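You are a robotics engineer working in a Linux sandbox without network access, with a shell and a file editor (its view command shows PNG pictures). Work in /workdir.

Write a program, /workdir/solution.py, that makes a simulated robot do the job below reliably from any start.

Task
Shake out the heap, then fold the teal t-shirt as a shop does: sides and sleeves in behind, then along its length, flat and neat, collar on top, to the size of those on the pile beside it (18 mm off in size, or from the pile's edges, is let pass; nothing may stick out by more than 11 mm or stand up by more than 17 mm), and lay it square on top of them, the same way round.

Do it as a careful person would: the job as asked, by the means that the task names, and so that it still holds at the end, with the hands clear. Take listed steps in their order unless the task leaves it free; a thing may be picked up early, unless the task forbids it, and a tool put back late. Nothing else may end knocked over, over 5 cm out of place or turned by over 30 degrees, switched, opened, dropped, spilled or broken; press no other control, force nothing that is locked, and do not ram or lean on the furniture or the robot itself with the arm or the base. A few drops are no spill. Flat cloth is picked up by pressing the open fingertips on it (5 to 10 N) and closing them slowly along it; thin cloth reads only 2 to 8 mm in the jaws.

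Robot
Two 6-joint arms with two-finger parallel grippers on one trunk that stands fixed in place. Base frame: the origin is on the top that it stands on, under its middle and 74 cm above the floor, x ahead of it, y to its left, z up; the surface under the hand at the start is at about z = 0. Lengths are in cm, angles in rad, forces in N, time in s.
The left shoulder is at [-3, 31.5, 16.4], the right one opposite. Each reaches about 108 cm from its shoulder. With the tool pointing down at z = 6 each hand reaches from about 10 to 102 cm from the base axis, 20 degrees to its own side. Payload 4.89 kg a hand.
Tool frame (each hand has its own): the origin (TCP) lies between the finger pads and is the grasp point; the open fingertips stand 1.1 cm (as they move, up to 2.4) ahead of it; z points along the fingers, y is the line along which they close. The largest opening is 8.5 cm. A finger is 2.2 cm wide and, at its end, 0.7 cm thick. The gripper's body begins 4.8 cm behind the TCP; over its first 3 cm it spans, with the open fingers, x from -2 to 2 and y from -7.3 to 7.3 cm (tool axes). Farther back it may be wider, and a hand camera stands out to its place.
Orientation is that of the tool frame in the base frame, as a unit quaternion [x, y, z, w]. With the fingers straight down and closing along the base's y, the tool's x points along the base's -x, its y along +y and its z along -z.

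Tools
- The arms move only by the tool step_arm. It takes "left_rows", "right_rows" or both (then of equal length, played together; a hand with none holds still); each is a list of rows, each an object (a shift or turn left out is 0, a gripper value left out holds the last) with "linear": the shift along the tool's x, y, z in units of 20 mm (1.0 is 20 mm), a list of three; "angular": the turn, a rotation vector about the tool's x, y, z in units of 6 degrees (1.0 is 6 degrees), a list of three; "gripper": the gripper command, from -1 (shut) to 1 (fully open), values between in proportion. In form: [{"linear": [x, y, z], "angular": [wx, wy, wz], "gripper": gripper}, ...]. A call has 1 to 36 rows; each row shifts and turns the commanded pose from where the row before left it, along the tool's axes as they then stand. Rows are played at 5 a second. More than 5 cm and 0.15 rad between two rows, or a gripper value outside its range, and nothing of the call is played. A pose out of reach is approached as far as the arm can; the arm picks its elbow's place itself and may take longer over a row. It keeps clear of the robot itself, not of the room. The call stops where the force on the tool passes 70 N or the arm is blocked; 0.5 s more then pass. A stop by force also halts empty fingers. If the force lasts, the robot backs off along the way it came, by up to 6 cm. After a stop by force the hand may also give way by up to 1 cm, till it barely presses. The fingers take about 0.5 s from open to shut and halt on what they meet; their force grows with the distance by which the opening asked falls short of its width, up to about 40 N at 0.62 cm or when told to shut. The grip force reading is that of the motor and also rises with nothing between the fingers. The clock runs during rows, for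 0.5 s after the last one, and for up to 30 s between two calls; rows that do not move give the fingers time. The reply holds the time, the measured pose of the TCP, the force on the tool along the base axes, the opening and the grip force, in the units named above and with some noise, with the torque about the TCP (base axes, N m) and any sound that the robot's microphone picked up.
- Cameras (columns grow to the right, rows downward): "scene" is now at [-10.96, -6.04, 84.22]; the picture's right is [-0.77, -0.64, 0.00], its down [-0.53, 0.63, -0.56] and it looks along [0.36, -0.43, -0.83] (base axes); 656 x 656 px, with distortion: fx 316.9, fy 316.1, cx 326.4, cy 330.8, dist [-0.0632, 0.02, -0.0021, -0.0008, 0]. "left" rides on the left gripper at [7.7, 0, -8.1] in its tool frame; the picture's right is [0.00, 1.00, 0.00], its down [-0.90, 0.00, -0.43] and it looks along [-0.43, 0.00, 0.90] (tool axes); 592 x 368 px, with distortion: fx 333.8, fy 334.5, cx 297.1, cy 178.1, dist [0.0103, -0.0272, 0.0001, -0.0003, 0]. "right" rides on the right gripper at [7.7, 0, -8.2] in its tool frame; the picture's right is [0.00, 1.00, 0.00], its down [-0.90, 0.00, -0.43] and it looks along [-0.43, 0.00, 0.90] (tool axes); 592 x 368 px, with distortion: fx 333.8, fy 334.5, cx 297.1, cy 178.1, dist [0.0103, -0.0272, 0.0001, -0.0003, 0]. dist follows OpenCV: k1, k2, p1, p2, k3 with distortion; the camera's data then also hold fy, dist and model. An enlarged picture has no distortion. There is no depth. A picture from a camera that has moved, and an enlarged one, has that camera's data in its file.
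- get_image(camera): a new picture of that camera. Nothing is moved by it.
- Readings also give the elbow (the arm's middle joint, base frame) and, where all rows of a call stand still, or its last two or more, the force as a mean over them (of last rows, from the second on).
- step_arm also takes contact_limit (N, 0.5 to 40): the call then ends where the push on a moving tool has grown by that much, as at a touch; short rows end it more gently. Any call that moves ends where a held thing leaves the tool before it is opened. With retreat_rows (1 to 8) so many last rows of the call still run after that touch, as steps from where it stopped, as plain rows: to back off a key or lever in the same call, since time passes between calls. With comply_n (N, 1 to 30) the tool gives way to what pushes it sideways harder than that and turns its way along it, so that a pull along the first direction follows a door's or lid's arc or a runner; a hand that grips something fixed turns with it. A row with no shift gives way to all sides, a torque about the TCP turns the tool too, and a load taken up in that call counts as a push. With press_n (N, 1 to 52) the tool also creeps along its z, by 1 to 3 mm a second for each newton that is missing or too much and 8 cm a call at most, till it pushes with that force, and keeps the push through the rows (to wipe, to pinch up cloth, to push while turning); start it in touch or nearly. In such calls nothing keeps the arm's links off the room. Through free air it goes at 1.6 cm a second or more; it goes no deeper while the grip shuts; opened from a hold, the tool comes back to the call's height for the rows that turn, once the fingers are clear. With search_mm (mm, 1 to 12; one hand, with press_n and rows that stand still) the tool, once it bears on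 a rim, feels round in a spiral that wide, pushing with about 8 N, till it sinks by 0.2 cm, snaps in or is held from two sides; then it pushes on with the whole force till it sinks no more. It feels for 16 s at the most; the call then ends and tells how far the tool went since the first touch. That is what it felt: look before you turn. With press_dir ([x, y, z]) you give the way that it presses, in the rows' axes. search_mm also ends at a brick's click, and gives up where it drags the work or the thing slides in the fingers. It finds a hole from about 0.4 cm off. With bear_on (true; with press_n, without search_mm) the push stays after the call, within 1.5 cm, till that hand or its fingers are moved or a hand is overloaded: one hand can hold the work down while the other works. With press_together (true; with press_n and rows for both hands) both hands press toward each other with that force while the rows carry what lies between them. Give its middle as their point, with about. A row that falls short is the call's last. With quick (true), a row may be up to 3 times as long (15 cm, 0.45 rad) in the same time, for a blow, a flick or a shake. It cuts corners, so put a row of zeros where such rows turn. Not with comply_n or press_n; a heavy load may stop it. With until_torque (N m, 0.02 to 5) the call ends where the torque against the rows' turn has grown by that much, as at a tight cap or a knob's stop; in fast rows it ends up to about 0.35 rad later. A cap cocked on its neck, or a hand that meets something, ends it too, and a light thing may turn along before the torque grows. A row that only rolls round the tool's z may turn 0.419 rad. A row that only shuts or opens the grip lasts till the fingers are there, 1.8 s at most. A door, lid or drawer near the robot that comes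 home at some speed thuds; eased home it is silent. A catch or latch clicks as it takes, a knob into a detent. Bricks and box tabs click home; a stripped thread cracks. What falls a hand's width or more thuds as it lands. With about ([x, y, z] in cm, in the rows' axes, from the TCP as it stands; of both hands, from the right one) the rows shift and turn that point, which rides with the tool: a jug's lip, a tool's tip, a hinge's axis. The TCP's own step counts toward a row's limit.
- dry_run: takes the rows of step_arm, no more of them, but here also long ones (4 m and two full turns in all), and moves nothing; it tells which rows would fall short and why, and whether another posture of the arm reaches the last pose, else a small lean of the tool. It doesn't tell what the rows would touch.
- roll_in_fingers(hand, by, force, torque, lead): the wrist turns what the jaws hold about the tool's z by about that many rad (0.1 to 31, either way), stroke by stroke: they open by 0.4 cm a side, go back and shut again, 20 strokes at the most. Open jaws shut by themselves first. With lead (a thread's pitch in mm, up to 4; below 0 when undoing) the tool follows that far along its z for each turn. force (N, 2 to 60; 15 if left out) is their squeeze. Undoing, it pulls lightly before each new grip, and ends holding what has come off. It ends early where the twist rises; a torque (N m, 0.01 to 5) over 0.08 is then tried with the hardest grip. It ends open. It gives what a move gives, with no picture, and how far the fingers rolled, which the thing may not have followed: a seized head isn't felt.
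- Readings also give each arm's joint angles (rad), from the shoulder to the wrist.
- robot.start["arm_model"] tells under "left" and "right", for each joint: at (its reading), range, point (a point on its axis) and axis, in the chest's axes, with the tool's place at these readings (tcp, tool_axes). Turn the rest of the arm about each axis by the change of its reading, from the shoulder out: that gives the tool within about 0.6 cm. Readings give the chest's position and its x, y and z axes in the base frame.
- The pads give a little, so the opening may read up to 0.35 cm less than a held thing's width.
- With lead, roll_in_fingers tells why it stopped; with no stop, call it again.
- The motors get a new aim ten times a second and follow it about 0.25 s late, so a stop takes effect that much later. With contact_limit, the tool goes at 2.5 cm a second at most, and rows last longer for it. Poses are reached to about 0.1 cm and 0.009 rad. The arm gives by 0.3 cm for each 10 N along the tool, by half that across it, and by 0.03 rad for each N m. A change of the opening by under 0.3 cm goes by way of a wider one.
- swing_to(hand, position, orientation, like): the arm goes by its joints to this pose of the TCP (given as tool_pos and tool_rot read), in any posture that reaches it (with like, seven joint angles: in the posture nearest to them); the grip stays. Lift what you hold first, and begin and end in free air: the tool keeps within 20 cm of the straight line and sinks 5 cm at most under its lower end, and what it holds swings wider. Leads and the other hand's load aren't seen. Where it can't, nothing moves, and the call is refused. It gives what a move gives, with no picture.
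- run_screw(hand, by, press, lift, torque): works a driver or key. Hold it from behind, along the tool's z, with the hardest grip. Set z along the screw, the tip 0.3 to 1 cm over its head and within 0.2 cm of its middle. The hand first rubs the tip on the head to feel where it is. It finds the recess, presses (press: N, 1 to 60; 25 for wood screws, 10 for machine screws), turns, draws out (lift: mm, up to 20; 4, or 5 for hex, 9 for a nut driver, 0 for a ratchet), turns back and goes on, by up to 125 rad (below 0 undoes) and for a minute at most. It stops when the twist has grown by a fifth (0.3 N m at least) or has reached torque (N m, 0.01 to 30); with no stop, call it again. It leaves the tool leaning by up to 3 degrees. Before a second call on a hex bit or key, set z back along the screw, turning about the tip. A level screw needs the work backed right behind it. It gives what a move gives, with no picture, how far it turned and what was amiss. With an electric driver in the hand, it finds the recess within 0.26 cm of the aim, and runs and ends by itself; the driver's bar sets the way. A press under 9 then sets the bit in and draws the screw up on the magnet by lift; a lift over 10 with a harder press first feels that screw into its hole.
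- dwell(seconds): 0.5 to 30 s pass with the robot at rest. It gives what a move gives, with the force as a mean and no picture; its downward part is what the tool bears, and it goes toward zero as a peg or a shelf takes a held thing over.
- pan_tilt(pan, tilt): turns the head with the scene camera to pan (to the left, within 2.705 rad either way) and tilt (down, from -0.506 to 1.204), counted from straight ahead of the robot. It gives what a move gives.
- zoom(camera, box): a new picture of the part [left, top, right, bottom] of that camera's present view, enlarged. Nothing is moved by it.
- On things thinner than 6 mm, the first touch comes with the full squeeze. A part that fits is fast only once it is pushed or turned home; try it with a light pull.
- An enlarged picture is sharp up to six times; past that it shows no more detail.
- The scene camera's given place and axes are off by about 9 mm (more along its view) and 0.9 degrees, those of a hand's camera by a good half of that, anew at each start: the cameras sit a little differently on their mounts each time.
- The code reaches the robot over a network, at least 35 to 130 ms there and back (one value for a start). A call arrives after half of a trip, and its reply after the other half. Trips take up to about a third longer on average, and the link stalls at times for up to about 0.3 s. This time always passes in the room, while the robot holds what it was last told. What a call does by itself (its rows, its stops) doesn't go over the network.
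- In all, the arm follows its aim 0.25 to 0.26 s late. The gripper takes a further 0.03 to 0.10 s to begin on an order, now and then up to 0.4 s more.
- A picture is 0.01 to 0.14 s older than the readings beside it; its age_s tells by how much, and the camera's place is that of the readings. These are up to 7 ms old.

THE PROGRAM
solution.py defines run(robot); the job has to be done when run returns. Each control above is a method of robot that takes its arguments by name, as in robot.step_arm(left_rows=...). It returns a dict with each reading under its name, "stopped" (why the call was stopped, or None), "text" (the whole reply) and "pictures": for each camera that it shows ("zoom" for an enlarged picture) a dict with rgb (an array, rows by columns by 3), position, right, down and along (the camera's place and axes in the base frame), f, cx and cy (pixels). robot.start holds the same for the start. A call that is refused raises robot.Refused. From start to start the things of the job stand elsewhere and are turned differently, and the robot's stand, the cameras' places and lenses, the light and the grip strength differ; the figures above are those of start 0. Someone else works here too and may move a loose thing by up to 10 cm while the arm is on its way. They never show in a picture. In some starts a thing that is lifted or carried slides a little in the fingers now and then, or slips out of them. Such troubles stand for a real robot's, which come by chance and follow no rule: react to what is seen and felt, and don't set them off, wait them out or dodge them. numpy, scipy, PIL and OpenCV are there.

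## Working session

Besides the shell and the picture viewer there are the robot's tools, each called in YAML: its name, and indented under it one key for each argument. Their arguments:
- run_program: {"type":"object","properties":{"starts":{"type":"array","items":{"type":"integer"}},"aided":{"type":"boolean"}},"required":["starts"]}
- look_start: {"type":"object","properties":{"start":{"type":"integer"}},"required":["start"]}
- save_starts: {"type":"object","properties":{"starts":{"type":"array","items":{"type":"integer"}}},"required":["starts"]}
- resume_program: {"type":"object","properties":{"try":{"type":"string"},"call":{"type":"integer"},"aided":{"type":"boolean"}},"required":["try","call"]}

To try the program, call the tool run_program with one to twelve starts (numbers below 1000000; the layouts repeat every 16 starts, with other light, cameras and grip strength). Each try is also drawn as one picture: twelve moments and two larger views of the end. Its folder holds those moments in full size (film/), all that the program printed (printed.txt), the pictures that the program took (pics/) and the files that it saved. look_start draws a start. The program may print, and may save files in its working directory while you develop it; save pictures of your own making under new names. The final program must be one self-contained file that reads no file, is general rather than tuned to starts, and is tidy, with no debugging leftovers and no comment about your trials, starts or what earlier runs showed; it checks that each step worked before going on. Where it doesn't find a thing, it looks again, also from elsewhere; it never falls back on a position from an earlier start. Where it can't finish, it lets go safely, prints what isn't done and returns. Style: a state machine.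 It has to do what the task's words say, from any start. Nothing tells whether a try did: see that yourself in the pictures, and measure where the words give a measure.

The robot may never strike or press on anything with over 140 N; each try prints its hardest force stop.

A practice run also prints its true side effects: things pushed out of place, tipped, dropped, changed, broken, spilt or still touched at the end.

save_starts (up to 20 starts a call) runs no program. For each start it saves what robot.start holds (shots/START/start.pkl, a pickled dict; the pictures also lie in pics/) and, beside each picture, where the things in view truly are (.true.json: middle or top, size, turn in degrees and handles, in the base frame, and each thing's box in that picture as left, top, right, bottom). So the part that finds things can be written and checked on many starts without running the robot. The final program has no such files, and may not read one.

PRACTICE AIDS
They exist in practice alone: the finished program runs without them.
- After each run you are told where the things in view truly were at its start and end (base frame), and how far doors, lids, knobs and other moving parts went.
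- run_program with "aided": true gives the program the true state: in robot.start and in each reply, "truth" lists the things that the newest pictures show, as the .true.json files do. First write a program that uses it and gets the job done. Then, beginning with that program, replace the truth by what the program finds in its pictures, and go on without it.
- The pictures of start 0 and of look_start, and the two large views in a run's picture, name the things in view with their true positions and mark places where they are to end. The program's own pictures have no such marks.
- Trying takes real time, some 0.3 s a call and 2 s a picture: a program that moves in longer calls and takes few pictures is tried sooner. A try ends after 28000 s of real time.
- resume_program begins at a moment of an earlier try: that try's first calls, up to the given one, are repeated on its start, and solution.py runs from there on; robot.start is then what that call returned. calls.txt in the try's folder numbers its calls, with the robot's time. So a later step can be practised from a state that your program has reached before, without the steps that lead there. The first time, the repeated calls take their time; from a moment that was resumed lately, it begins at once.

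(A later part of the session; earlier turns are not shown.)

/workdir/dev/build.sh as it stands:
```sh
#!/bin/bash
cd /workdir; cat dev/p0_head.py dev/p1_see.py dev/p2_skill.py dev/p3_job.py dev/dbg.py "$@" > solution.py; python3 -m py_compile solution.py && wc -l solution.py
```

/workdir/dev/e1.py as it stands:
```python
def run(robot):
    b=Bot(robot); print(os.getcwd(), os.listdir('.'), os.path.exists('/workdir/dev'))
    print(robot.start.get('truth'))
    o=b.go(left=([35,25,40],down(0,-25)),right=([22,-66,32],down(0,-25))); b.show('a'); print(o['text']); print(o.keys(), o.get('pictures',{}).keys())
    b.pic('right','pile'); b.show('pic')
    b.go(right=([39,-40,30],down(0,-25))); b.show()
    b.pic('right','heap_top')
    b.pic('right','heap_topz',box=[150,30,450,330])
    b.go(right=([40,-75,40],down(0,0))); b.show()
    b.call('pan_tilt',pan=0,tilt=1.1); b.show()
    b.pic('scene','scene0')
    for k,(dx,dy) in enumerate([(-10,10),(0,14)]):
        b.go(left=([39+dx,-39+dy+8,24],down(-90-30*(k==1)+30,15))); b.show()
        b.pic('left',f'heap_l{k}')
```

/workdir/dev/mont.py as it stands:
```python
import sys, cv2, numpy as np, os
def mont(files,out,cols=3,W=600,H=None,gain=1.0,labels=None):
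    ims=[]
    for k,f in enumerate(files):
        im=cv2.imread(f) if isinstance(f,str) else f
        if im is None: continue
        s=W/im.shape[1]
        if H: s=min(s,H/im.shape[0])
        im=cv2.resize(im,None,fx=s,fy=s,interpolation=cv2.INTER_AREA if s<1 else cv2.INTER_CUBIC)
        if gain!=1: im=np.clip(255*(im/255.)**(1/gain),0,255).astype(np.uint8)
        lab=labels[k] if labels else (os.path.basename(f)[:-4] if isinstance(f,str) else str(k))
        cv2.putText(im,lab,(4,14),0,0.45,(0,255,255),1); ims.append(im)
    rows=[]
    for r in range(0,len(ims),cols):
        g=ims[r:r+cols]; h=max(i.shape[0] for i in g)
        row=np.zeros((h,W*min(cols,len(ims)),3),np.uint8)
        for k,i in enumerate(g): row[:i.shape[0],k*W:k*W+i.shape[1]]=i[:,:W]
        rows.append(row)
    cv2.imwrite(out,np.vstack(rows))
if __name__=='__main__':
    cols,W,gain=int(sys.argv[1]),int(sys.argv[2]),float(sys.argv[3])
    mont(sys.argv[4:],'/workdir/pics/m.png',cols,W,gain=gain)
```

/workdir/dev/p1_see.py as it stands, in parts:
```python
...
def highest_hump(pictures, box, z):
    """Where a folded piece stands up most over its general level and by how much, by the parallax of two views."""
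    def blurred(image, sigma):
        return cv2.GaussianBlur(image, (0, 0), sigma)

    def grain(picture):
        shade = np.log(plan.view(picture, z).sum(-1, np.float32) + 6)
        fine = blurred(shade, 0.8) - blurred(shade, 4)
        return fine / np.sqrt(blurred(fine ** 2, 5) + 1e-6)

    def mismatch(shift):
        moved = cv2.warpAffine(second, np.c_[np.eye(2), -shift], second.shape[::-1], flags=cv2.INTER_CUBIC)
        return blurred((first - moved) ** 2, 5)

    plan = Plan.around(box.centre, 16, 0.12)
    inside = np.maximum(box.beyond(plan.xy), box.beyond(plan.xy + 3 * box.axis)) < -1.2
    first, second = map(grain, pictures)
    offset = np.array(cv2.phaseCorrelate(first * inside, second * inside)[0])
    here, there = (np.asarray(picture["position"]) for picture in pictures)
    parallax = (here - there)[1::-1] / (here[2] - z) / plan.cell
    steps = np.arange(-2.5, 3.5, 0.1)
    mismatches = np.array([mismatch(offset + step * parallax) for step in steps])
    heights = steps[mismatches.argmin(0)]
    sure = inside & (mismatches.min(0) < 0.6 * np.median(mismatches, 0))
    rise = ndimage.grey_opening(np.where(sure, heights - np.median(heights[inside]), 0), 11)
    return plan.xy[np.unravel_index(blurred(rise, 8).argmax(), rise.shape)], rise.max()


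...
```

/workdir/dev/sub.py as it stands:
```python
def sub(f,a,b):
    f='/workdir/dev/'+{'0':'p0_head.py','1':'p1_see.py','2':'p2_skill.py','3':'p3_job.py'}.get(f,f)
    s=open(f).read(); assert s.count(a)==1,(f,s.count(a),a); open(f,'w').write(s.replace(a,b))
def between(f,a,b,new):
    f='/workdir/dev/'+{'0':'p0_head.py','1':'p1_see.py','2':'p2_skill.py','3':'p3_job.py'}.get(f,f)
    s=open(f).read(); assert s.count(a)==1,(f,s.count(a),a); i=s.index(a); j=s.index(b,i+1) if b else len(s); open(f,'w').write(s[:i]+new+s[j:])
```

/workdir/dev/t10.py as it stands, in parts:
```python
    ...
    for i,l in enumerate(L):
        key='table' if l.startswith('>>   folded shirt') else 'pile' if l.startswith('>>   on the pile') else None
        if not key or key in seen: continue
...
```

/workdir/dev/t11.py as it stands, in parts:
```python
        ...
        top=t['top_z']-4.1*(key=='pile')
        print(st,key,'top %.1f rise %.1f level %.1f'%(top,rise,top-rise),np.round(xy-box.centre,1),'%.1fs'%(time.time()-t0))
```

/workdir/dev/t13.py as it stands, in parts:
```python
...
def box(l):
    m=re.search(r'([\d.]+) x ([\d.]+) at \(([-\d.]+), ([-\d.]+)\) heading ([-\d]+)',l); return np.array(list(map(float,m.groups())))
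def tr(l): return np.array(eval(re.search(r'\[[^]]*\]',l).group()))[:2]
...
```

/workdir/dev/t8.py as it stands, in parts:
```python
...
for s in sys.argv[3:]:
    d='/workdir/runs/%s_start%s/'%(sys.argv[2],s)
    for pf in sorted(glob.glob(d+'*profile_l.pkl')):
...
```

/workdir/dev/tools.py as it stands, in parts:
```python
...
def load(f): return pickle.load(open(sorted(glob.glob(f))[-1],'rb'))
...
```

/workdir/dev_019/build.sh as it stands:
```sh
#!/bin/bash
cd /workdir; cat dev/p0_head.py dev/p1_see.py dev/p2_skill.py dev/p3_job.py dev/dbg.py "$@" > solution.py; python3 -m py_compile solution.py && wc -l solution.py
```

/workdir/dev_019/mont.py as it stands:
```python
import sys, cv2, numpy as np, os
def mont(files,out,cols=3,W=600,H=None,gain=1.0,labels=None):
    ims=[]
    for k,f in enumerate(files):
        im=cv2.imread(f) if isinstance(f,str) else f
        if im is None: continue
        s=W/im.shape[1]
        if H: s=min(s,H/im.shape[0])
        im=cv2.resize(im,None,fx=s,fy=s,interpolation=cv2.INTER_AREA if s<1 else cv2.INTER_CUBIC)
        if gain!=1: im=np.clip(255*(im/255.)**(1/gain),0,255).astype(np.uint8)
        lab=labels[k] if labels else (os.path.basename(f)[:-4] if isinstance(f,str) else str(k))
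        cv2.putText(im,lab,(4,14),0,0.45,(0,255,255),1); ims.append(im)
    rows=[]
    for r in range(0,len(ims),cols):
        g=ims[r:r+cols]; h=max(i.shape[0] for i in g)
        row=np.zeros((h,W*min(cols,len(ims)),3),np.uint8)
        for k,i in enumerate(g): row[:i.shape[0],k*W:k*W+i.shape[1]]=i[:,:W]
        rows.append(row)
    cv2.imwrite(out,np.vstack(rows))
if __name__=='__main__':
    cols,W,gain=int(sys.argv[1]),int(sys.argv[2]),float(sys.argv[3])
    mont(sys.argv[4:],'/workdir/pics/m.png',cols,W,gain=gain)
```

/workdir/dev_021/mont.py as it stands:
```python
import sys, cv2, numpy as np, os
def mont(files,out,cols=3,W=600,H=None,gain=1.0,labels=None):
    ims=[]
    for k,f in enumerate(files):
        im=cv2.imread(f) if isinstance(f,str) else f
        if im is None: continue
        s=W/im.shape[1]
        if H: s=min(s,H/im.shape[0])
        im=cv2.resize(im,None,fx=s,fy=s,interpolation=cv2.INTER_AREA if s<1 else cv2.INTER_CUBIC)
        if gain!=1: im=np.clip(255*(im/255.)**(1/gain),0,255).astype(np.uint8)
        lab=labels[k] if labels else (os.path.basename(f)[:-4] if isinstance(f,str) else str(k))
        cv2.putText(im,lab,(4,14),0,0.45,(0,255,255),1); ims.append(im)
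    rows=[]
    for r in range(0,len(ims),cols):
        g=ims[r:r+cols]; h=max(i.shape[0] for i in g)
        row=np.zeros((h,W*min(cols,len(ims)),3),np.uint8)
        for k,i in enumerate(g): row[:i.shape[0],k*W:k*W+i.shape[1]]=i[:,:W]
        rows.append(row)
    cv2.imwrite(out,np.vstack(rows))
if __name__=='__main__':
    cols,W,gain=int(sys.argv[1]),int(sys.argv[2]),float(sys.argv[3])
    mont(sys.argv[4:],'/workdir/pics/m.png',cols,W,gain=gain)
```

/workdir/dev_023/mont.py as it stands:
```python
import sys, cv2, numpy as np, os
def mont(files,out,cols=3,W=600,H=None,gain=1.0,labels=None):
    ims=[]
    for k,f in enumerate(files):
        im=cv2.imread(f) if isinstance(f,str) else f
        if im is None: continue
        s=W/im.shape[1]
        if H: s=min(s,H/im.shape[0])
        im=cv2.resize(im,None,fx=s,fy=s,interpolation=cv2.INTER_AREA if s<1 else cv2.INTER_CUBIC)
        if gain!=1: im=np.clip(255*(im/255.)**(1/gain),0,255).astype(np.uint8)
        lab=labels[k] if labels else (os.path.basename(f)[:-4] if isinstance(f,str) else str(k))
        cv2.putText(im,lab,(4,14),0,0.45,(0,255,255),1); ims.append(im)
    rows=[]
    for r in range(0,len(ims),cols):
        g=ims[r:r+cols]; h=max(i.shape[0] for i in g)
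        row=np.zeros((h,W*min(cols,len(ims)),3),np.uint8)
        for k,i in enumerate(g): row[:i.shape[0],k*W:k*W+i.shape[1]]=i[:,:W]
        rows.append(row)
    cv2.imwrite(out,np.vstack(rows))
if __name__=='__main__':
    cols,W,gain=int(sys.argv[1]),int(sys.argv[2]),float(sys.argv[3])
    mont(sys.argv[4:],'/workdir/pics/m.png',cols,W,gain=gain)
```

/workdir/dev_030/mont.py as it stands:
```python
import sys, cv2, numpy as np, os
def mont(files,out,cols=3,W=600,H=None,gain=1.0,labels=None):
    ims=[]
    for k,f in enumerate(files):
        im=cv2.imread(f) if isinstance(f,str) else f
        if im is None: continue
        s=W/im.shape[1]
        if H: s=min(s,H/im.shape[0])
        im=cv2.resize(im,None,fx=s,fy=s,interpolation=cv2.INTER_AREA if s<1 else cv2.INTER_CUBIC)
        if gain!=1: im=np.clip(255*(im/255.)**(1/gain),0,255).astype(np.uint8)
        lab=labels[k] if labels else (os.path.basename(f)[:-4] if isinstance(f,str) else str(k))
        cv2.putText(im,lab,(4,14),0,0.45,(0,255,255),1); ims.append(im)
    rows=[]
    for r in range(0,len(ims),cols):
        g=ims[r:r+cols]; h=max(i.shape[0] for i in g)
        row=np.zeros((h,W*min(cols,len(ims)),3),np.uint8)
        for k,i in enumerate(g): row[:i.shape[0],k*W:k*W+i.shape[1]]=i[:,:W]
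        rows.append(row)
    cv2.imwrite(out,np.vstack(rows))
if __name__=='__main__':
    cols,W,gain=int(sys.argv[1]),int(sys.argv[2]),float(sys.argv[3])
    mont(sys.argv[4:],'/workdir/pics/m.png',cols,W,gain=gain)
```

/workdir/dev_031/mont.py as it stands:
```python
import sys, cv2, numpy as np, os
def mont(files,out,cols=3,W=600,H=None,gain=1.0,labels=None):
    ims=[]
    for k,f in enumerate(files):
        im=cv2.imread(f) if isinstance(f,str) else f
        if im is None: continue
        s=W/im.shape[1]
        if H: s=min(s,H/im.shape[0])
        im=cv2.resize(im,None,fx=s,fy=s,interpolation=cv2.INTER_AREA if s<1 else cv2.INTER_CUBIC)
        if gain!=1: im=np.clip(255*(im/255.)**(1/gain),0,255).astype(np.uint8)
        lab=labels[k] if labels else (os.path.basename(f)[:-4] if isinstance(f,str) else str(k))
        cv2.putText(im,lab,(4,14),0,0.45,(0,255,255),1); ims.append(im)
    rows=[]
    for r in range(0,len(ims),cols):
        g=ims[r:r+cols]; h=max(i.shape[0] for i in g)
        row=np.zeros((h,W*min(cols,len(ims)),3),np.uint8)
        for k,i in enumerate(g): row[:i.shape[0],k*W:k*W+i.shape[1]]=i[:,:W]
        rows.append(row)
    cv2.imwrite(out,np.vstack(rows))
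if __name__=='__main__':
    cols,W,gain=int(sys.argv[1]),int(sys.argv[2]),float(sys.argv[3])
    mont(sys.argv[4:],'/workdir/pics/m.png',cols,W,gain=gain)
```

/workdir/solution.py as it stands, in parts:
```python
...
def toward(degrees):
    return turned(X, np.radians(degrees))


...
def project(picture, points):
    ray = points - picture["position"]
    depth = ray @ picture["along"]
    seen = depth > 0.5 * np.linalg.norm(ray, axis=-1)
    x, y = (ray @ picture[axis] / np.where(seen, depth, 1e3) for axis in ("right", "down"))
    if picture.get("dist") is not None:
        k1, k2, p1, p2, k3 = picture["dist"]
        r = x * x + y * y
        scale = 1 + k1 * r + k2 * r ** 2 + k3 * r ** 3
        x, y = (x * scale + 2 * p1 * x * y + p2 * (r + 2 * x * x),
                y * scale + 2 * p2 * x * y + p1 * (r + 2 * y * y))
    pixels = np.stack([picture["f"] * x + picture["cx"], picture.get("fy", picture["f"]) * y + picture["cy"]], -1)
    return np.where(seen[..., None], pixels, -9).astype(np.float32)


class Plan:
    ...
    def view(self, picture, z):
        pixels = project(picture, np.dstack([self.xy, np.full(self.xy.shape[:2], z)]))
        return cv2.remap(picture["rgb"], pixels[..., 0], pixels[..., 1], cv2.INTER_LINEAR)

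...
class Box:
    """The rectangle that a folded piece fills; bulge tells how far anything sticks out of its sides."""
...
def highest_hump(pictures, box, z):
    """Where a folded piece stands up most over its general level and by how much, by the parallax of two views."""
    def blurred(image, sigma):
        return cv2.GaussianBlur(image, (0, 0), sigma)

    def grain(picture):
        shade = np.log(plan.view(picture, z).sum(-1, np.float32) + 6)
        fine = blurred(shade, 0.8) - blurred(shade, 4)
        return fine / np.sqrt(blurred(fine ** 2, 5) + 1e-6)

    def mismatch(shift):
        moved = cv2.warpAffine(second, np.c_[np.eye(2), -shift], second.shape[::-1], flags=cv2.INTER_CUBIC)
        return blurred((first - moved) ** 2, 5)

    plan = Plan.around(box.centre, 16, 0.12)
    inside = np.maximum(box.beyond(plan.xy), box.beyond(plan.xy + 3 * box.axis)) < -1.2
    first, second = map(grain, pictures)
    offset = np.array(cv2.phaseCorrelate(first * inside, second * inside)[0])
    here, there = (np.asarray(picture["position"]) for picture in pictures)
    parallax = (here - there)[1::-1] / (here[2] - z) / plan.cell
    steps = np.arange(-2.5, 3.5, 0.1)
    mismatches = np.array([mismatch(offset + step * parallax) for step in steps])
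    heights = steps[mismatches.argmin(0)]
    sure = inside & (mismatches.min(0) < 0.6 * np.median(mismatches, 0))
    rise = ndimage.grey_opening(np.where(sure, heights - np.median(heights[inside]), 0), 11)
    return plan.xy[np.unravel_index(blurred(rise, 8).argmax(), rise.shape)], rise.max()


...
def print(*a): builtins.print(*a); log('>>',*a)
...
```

View /workdir/pics/m.png

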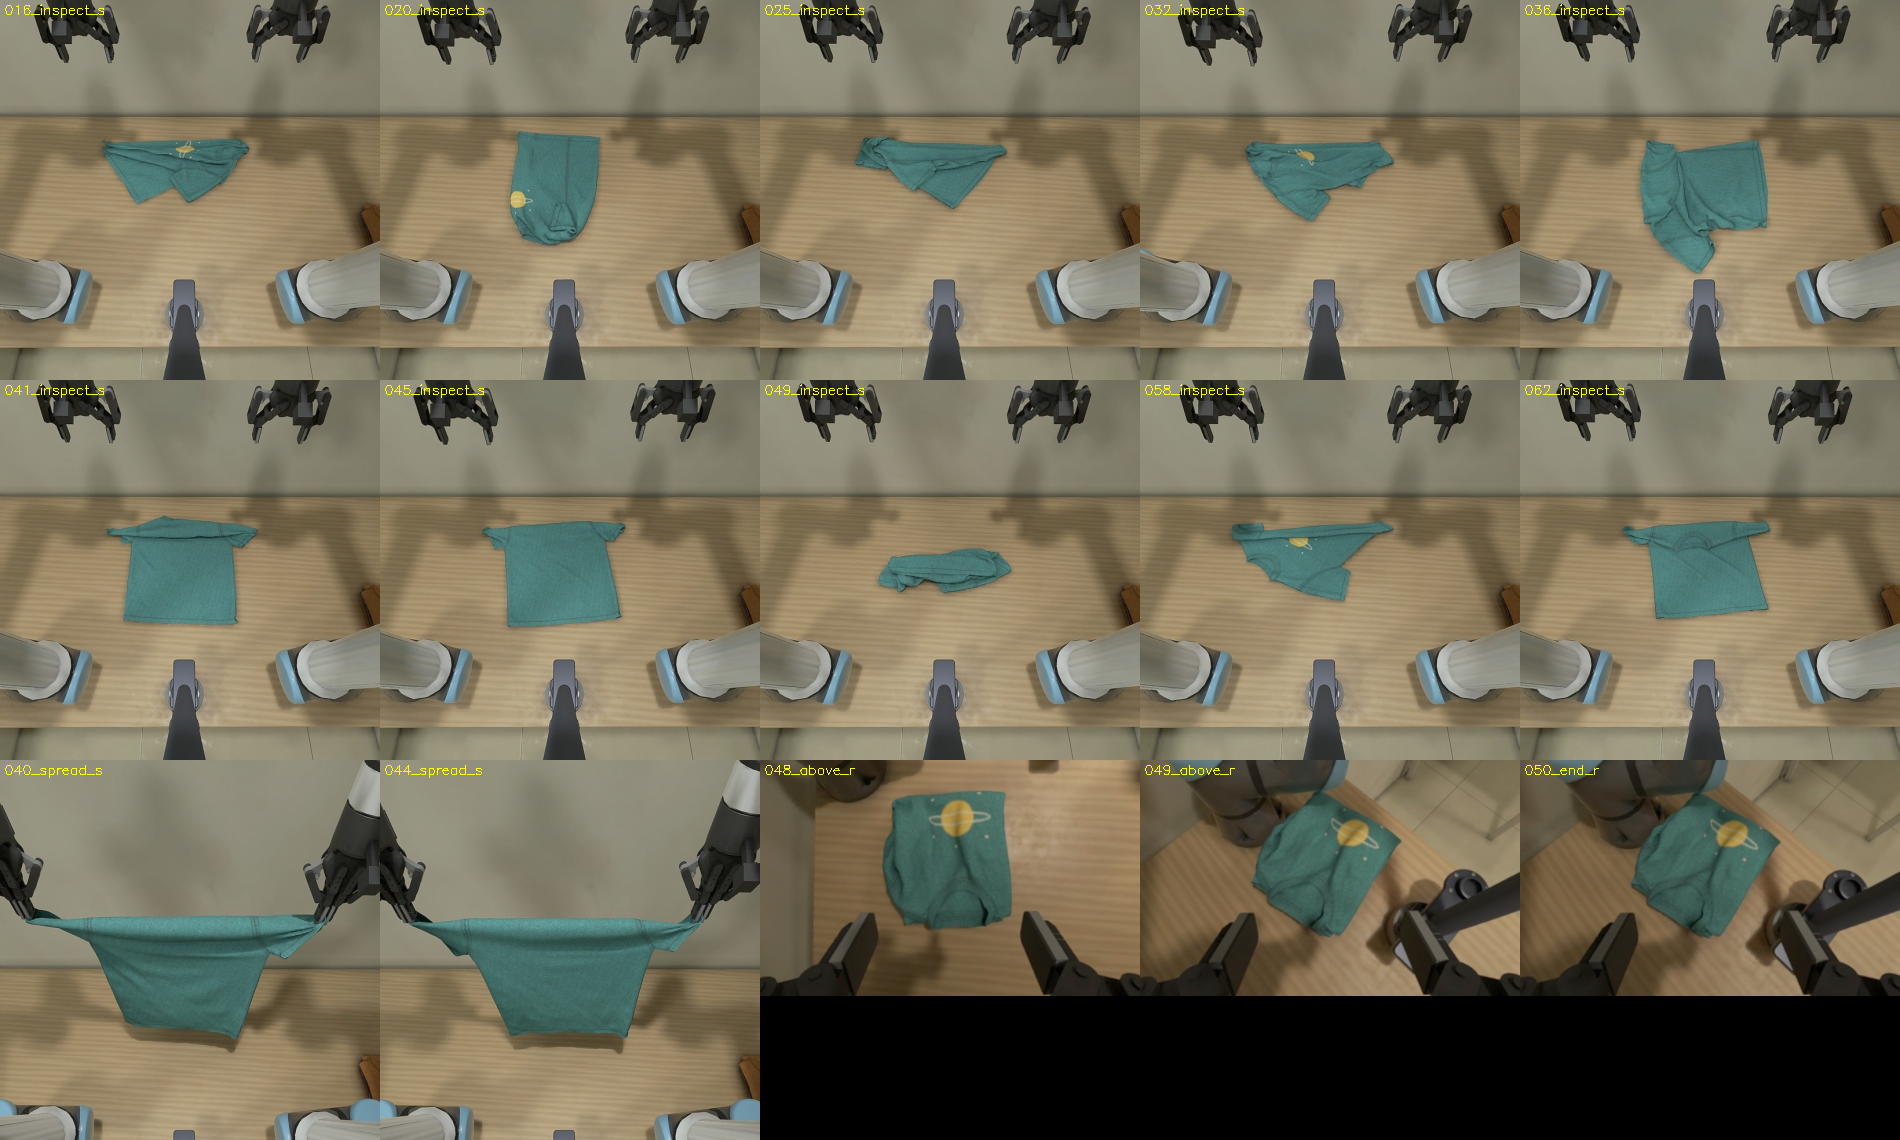

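```bash
cd /workdir && for s in 186 187 86 87 88 89 92 93 94 97 99; do echo "$s: $(grep -E 'T measure teal|on the pile' runs/032_start$s/log.txt | grep -B1 'on the pile' | awk '/T measure/{printf "top %.1f ",$NF-4.1} /on the pile/{printf "rise %s; ",$NF}') end $(grep 'T end teal' runs/032_start$s/log.txt | awk '{print $NF-4.1}')"; done; F=""; for s in 187 86 87 89 92 93 94 97 99; do F="$F $(ls runs/032_start$s/*profile*.jpg)"; done;  python3 dev/mont.py 4 470 1.3 $F runs/032_start187/045*.jpg runs/032_start187/046*.jpg runs/032_start187/03[4]*.jpg
```

```text
186: top 3.6 rise 0.8; rise pile; rise pile.;  end 
187: top 4.4 rise 0.2; rise pile.;  end 4.2
86: top 3.2 rise 0.6; rise pile.;  end 3.2
87: top 3.5 rise 0.5; rise pile.;  end 3.6
88: top 4.0 rise 0.9; top 3.9 rise 0.7; rise pile; rise pile.;  end 
89: top 4.2 rise 0.9; top 3.9 rise 0.6; rise pile.;  end 3.8
92: top 3.6 rise 0.9; top 3.3 rise 0.9; top 3.4 rise 0.7; rise pile.;  end 3.4
93: top 3.5 rise 1.1; top 3.5 rise 0.9; top 3.5 rise 0.9; rise pile.;  end 3.5
94: top 3.7 rise 1.4; top 3.1 rise 0.8; rise pile.;  end 3.1
97: top 3.5 rise 0.9; top 3.5 rise 0.9; top 3.5 rise 0.6; rise pile.;  end 3.1
99: top 3.4 rise 1.0; top 3.2 rise 0.7; rise pile.;  end 3.2
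```

View /workdir/pics/m.png

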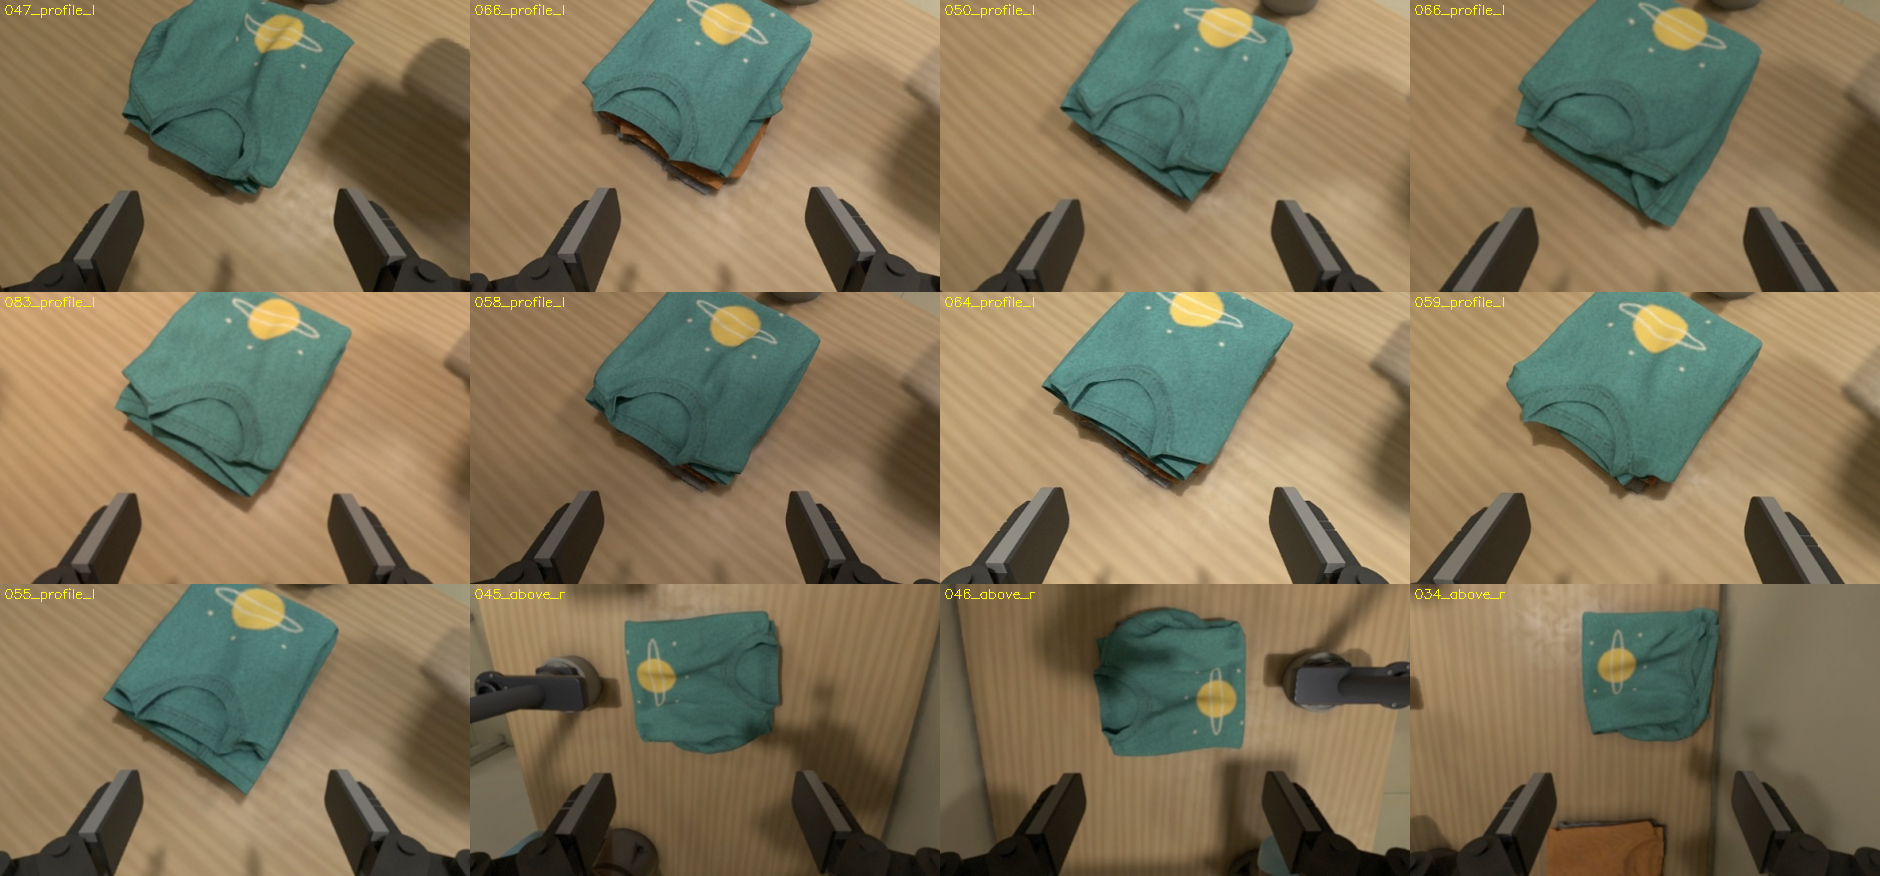

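```bash
cd /workdir && cat > dev/t15.py <<'E'
import sys,re,glob,pickle,os,numpy as np,cv2,inspect as I
sys.path.insert(0,'/workdir'); sys.path.insert(0,'/workdir/dev'); os.chdir('/tmp')
import solution as S
from solution import *
from mont import mont
import builtins; print=builtins.print
src=I.getsource(S.highest_hump).replace("    return plan.xy[","    KEEP.update(locals())\n    return plan.xy["); S.KEEP=K={}; exec(src,S.__dict__)
ims=[];labs=[]
for rs in sys.argv[1:]:
    d='/workdir/runs/%s_start%s/'%tuple(rs.split(':')); L=open(d+'log.txt').read().split('\n')
    i=next(i for i,l in enumerate(L) if l.startswith('>>   on the pile')); l=L[i]
    pics=[l.split()[1] for l in L[:i] if l.startswith('   pic')][-2:]
    if not all(os.path.exists(d+n+'.pkl') for n in pics): print(rs,'missing'); continue
    P=[pickle.load(open(d+n+'.pkl','rb')) for n in pics]
    m=re.search(r'([\d.]+) x ([\d.]+) at \(([-\d.]+), ([-\d.]+)\) heading ([-\d]+)',l); w,ln,x,y,hd=map(float,m.groups())
    box=Box(np.array([x,y]),toward(hd),w,ln); xy,rise=S.highest_hump(P,box,6.5)
    top=[t for t in P[1]['truth'] if 'teal' in t['name']][0]['top_z']-4.1 if P[1]['truth'] else 0
    print(rs,'top %.1f rise %.1f level %.1f'%(top,rise,top-rise),'offset',K['offset'].round(1),'med %.1f sure %.2f'%(np.median(K['heights'][K['inside']]),K['sure'].sum()/K['inside'].sum()),'mm %.2f'%np.median(K['mismatches'].min(0)[K['inside']]),(P[0]['position']-P[1]['position']).round(1))
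    h=K['heights']-np.median(K['heights'][K['inside']])
    im=cv2.applyColorMap(np.clip((h+2)*55,0,255).astype(np.uint8),cv2.COLORMAP_JET); im=(im*np.where(K['sure'],1,0.3)[...,None]).astype(np.uint8)
    ims+= [K['plan'].view(P[0],6.5)[::-1,::-1,::-1].copy(),im[::-1,::-1].copy()]; labs+=['%s %.1f'%(rs,top),'%.1f'%rise]
mont(ims,'/workdir/pics/m.png',8,230,labels=labs)
E
python3 dev/t15.py 032:{187,186,86,87,88,89,92,93,94,97,99} 031:76
```

```text
032:187 top 4.4 rise 3.0 level 1.4 offset [0.8 0.3] med 0.0 sure 0.45 mm 0.82 [ 6.2 11.8 -0.8]
032:186 top 3.6 rise 0.8 level 2.8 offset [-0.6 -1.2] med -0.2 sure 0.98 mm 0.09 [ 6.9 12.9 -0.7]
032:86 top 3.2 rise 0.6 level 2.6 offset [-2.4  6.1] med -0.2 sure 1.00 mm 0.09 [-0.4  6.4  0.2]
032:87 top 3.5 rise 0.6 level 2.9 offset [-1.5 -2.4] med 0.2 sure 1.00 mm 0.11 [-0.4  6.   0.1]
032:88 top 4.0 rise 1.0 level 3.0 offset [-7.5  7.2] med -0.1 sure 0.98 mm 0.10 [-0.3  6.1  0.4]
032:89 top 4.2 rise 0.9 level 3.3 offset [-1.9  5.1] med -0.1 sure 0.96 mm 0.14 [-0.   6.5 -0.1]
032:92 top 3.6 rise 0.9 level 2.7 offset [-5.8 -1.9] med -0.2 sure 0.92 mm 0.14 [-0.1  6.4 -0.1]
032:93 top 3.5 rise 1.2 level 2.3 offset [3.4 4.2] med -0.3 sure 0.99 mm 0.12 [-0.1  6.3 -0.2]
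032:94 top 3.7 rise 1.4 level 2.3 offset [3.6 3.5] med -0.3 sure 0.90 mm 0.14 [ 0.   6.2 -0.3]
032:97 top 3.5 rise 0.8 level 2.7 offset [1.5 2.4] med -0.3 sure 0.97 mm 0.11 [-0.4  5.9 -0.2]
032:99 top 3.4 rise 0.9 level 2.5 offset [-15.4  -9.1] med -0.2 sure 0.96 mm 0.13 [-0.2  6.5 -0.1]
031:76 top 4.7 rise 2.1 level 2.6 offset [-7.3  4.8] med -0.1 sure 0.98 mm 0.10 [-0.4  5.7  0.2]
```

View /workdir/pics/m.png

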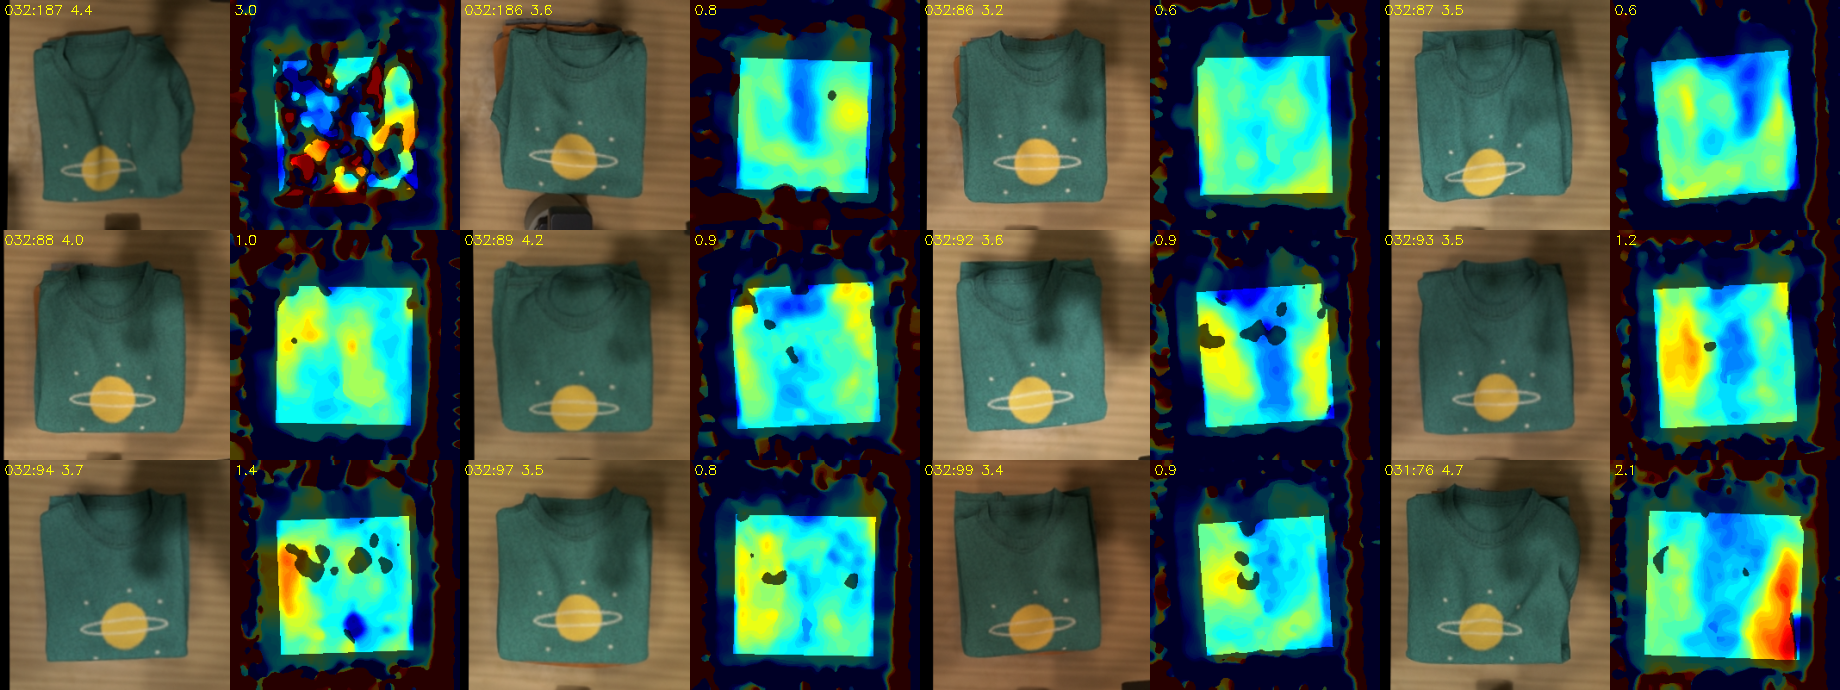

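```bash
cd /workdir && python3 - <<'E'
import sys; sys.path.insert(0,'dev')
from sub import *
sub('1','''    offset = np.array(cv2.phaseCorrelate(first * inside, second * inside)[0])
''','''    border = 70
    match = cv2.matchTemplate(second[45:-45, 45:-45], first[border:-border, border:-border], cv2.TM_CCOEFF_NORMED)
    offset = np.array(cv2.minMaxLoc(match)[3]) + 45 - border
''')
sub('1','''    border = 70
    match = cv2.matchTemplate(second[45:-45, 45:-45], first[border:-border, border:-border], cv2.TM_CCOEFF_NORMED)
    offset = np.array(cv2.minMaxLoc(match)[3]) + 45 - border
''','''    match = cv2.matchTemplate(second[45:-45, 45:-45], first[70:-70, 70:-70], cv2.TM_CCOEFF_NORMED)
    offset = np.array(cv2.minMaxLoc(match)[3]) - len(match) // 2
''')
E
dev/build.sh dev/e13.py; python3 dev/t15.py 032:{187,186,86,87,88,89,92,93,94,97,99} 031:76;  awk '/>> 229 s/,0' runs/032_start87/log.txt | cut -c1-200 | grep -v '!'; python3 dev/mont.py 3 620 1.3 $(ls runs/032_start87/*.jpg | tail -4)  $(ls runs/032_start97/*.jpg | tail -2)
```

```text
1653 solution.py
032:187 top 4.4 rise 1.6 level 2.8 offset [-1  4] med 0.7 sure 0.95 mm 0.13 [ 6.2 11.8 -0.8]
032:186 top 3.6 rise 0.8 level 2.8 offset [-1 -1] med -0.1 sure 0.98 mm 0.12 [ 6.9 12.9 -0.7]
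032:86 top 3.2 rise 0.7 level 2.5 offset [-3  6] med 0.2 sure 1.00 mm 0.10 [-0.4  6.4  0.2]
032:87 top 3.5 rise 0.9 level 2.6 offset [-1 -2] med -0.2 sure 0.99 mm 0.13 [-0.4  6.   0.1]
032:88 top 4.0 rise 0.8 level 3.2 offset [-7  7] med -0.4 sure 0.98 mm 0.10 [-0.3  6.1  0.4]
032:89 top 4.2 rise 1.0 level 3.2 offset [-2  5] med -0.1 sure 0.96 mm 0.15 [-0.   6.5 -0.1]
032:92 top 3.6 rise 0.8 level 2.8 offset [-6 -2] med 0.0 sure 0.92 mm 0.13 [-0.1  6.4 -0.1]
032:93 top 3.5 rise 1.3 level 2.2 offset [3 4] med 0.0 sure 0.99 mm 0.12 [-0.1  6.3 -0.2]
032:94 top 3.7 rise 1.4 level 2.3 offset [3 3] med 0.2 sure 0.91 mm 0.13 [ 0.   6.2 -0.3]
032:97 top 3.5 rise 1.0 level 2.5 offset [1 3] med 0.1 sure 0.95 mm 0.14 [-0.4  5.9 -0.2]
032:99 top 3.4 rise 1.0 level 2.4 offset [-16  -9] med 0.2 sure 0.96 mm 0.13 [-0.2  6.5 -0.1]
031:76 top 4.7 rise 2.1 level 2.6 offset [-8  5] med 0.6 sure 0.98 mm 0.10 [-0.4  5.7  0.2]
>> 229 s: push_aside
#152 push<push_pile t 231.8 r2198 | 25.3 10.3 0.1 F 0.2 -0.7 0.0 o8.04 g0
#153 push<push_pile t 233.6 r2200 | 25.3 10.2 -0.7 F -0.6 -0.3 0.3 o8.04 g1
#154 follow<push t 241.0 r2410 | 34.3 -57.4 -1.1 F 0.2 3.4 4.8 o8.22 g2
#155 push<push_pile t 242.7 r2425 | 34.4 -55.5 12.7 F 0.2 0.7 -0.1 o8.52 g0
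>> 243 s: find_stack
#156 picture_from_above<close_look t 244.3 r2426 | 36.0 -69.1 29.2 F -0.1 -0.4 0.4 o8.52 g0
   pic 051_above_r #157
>>   pile: 21.5 x 24.4 at (33.6, -67.9) heading -3, bulge 0.3
>> 244 s: return_pile
>> 244 s: push_along
#158 push<push_pile t 246.4 r2429 | 50.0 -68.9 -0.5 F 0.3 -0.5 -1.0 o8.05 g0
#159 push<push_pile t 247.6 r2429 | 50.0 -68.8 -0.6 F 0.3 0.9 0.2 o8.05 g0
#160 follow<push t 251.6 r2490 | 29.3 -67.6 0.4 F 5.5 -0.9 7.9 o8.24 g5
#161 push<push_pile t 253.2 r2502 | 31.5 -67.6 13.9 F 0.2 1.0 0.5 o8.52 g0
>> 253 s: find_stack
#162 picture_from_above<close_look t 254.2 r2503 | 17.5 -69.0 30.0 F -1.1 0.0 0.1 o8.52 g0
   pic 052_above_r #163
#164 picture_from_above<close_look t 255.3 r2506 | 19.1 -65.7 30.1 F 1.2 -0.6 -0.6 o8.52 g0
   pic 053_above_r #165
>>   pile: 21.5 x 24.5 at (16.4, -65.6) heading -9, bulge 0.3
>> 255 s: return_pile
>> 255 s: finish
   pic 054_end_r #166
  T end teal t-shirt [15.3,-65.1,5.4] [[7.5,-53.8,5.1],[3.1,-73.1,5.3],[25.9,-77.4,4.3],[30.6,-59.1,4.2]] 7.7
  T end folded orang [16.6,-65.2,3.1] [21.5,24.4,2.1] -99.0 0 [2.1,4.1]
  T end folded grey  [19.2,-66.6,1.0] [21.5,24.4,2.1] -100.0 0 [-0.2,2.2]
#167 finish<finish t 256.9 r2511 | 29.2 -65.7 36.1 F -0.4 -0.6 0.3 o8.52 g0
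>> Done: the folded shirt lies square on the pile.
```

View /workdir/pics/m.png

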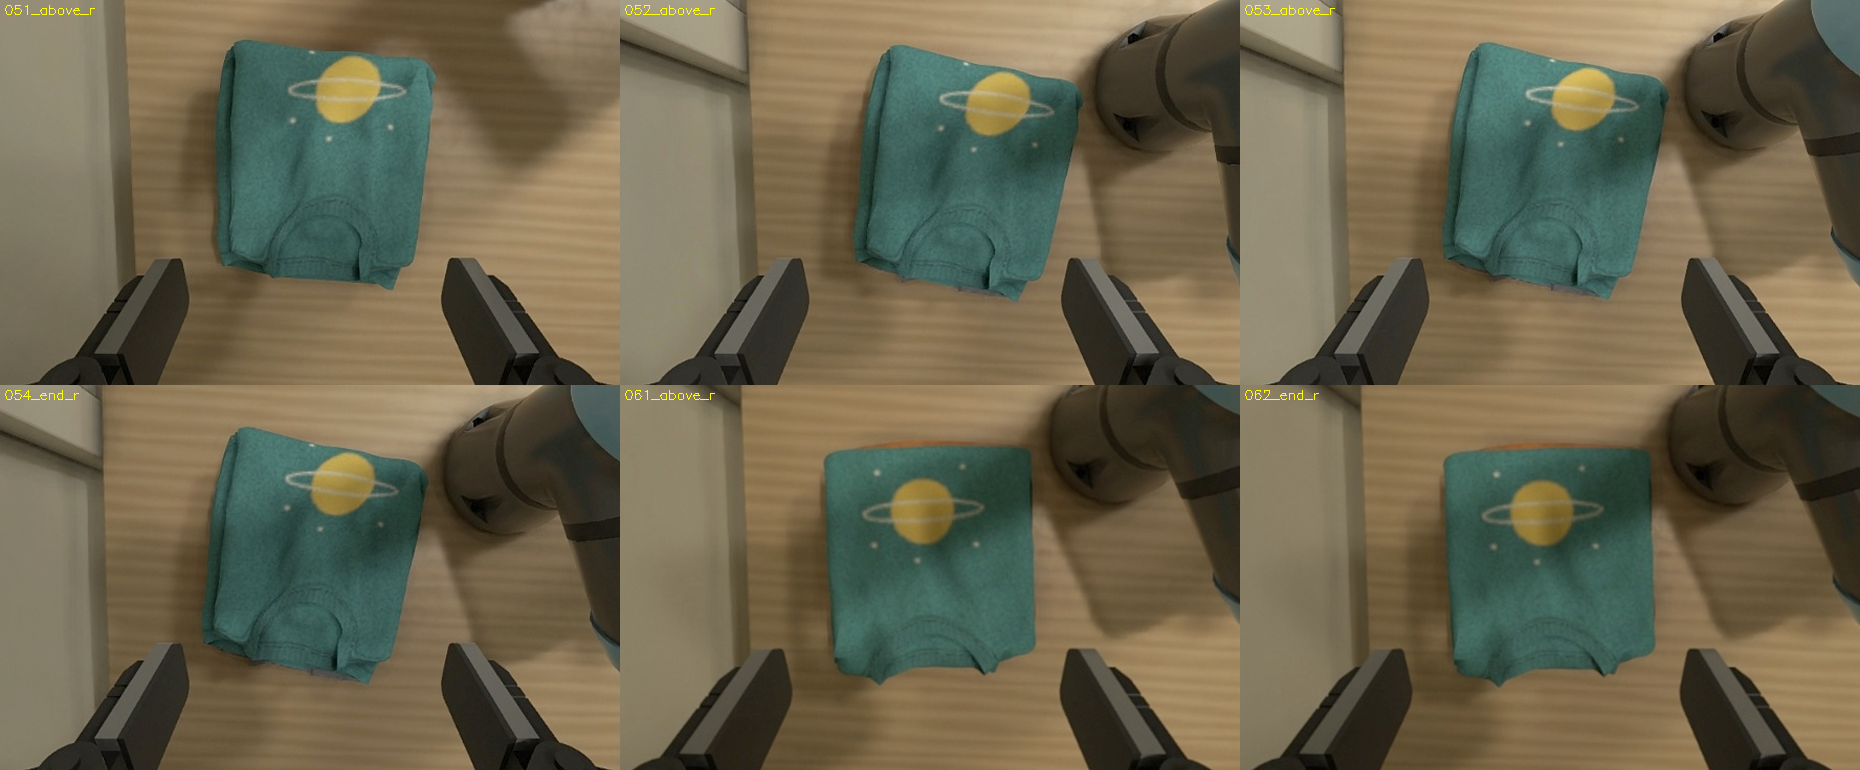

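```bash
cd /workdir; ls; ls dev; wc -l dev/p*.py dev/dbg.py; cat dev/build.sh; nproc
```

```text
__pycache__
dev
dev_019
dev_020
dev_021
dev_023
dev_030
dev_031
pics
runs
shots
solution.py
start0
arm.py
build.sh
dbg.py
e1.py
e10.py
e11.py
e12.py
e13.py
e14.py
e2.py
e3.py
e4.py
e5.py
e6.py
e7.py
e8.py
e9.py
fold.py
lib0.py
lib1.py
m6.py
m7.py
m8.py
m9.py
mock.py
mont.py
ms.sh
ov.py
overs.py
p0_head.py
p1_see.py
p2_skill.py
p3_job.py
seq.py
shape.py
sub.py
t1.py
t10.py
t11.py
t12.py
t13.py
t15.py
t2.py
t3.py
t4.py
t5.py
t6.py
t8.py
t9.py
tools.py
topview.py
unfold.py
vis_old.py
  229 dev/p0_head.py
  418 dev/p1_see.py
  263 dev/p2_skill.py
  674 dev/p3_job.py
   54 dev/dbg.py
 1638 total
#!/bin/bash
cd /workdir; cat dev/p0_head.py dev/p1_see.py dev/p2_skill.py dev/p3_job.py dev/dbg.py "$@" > solution.py; python3 -m py_compile solution.py && wc -l solution.py
2
```

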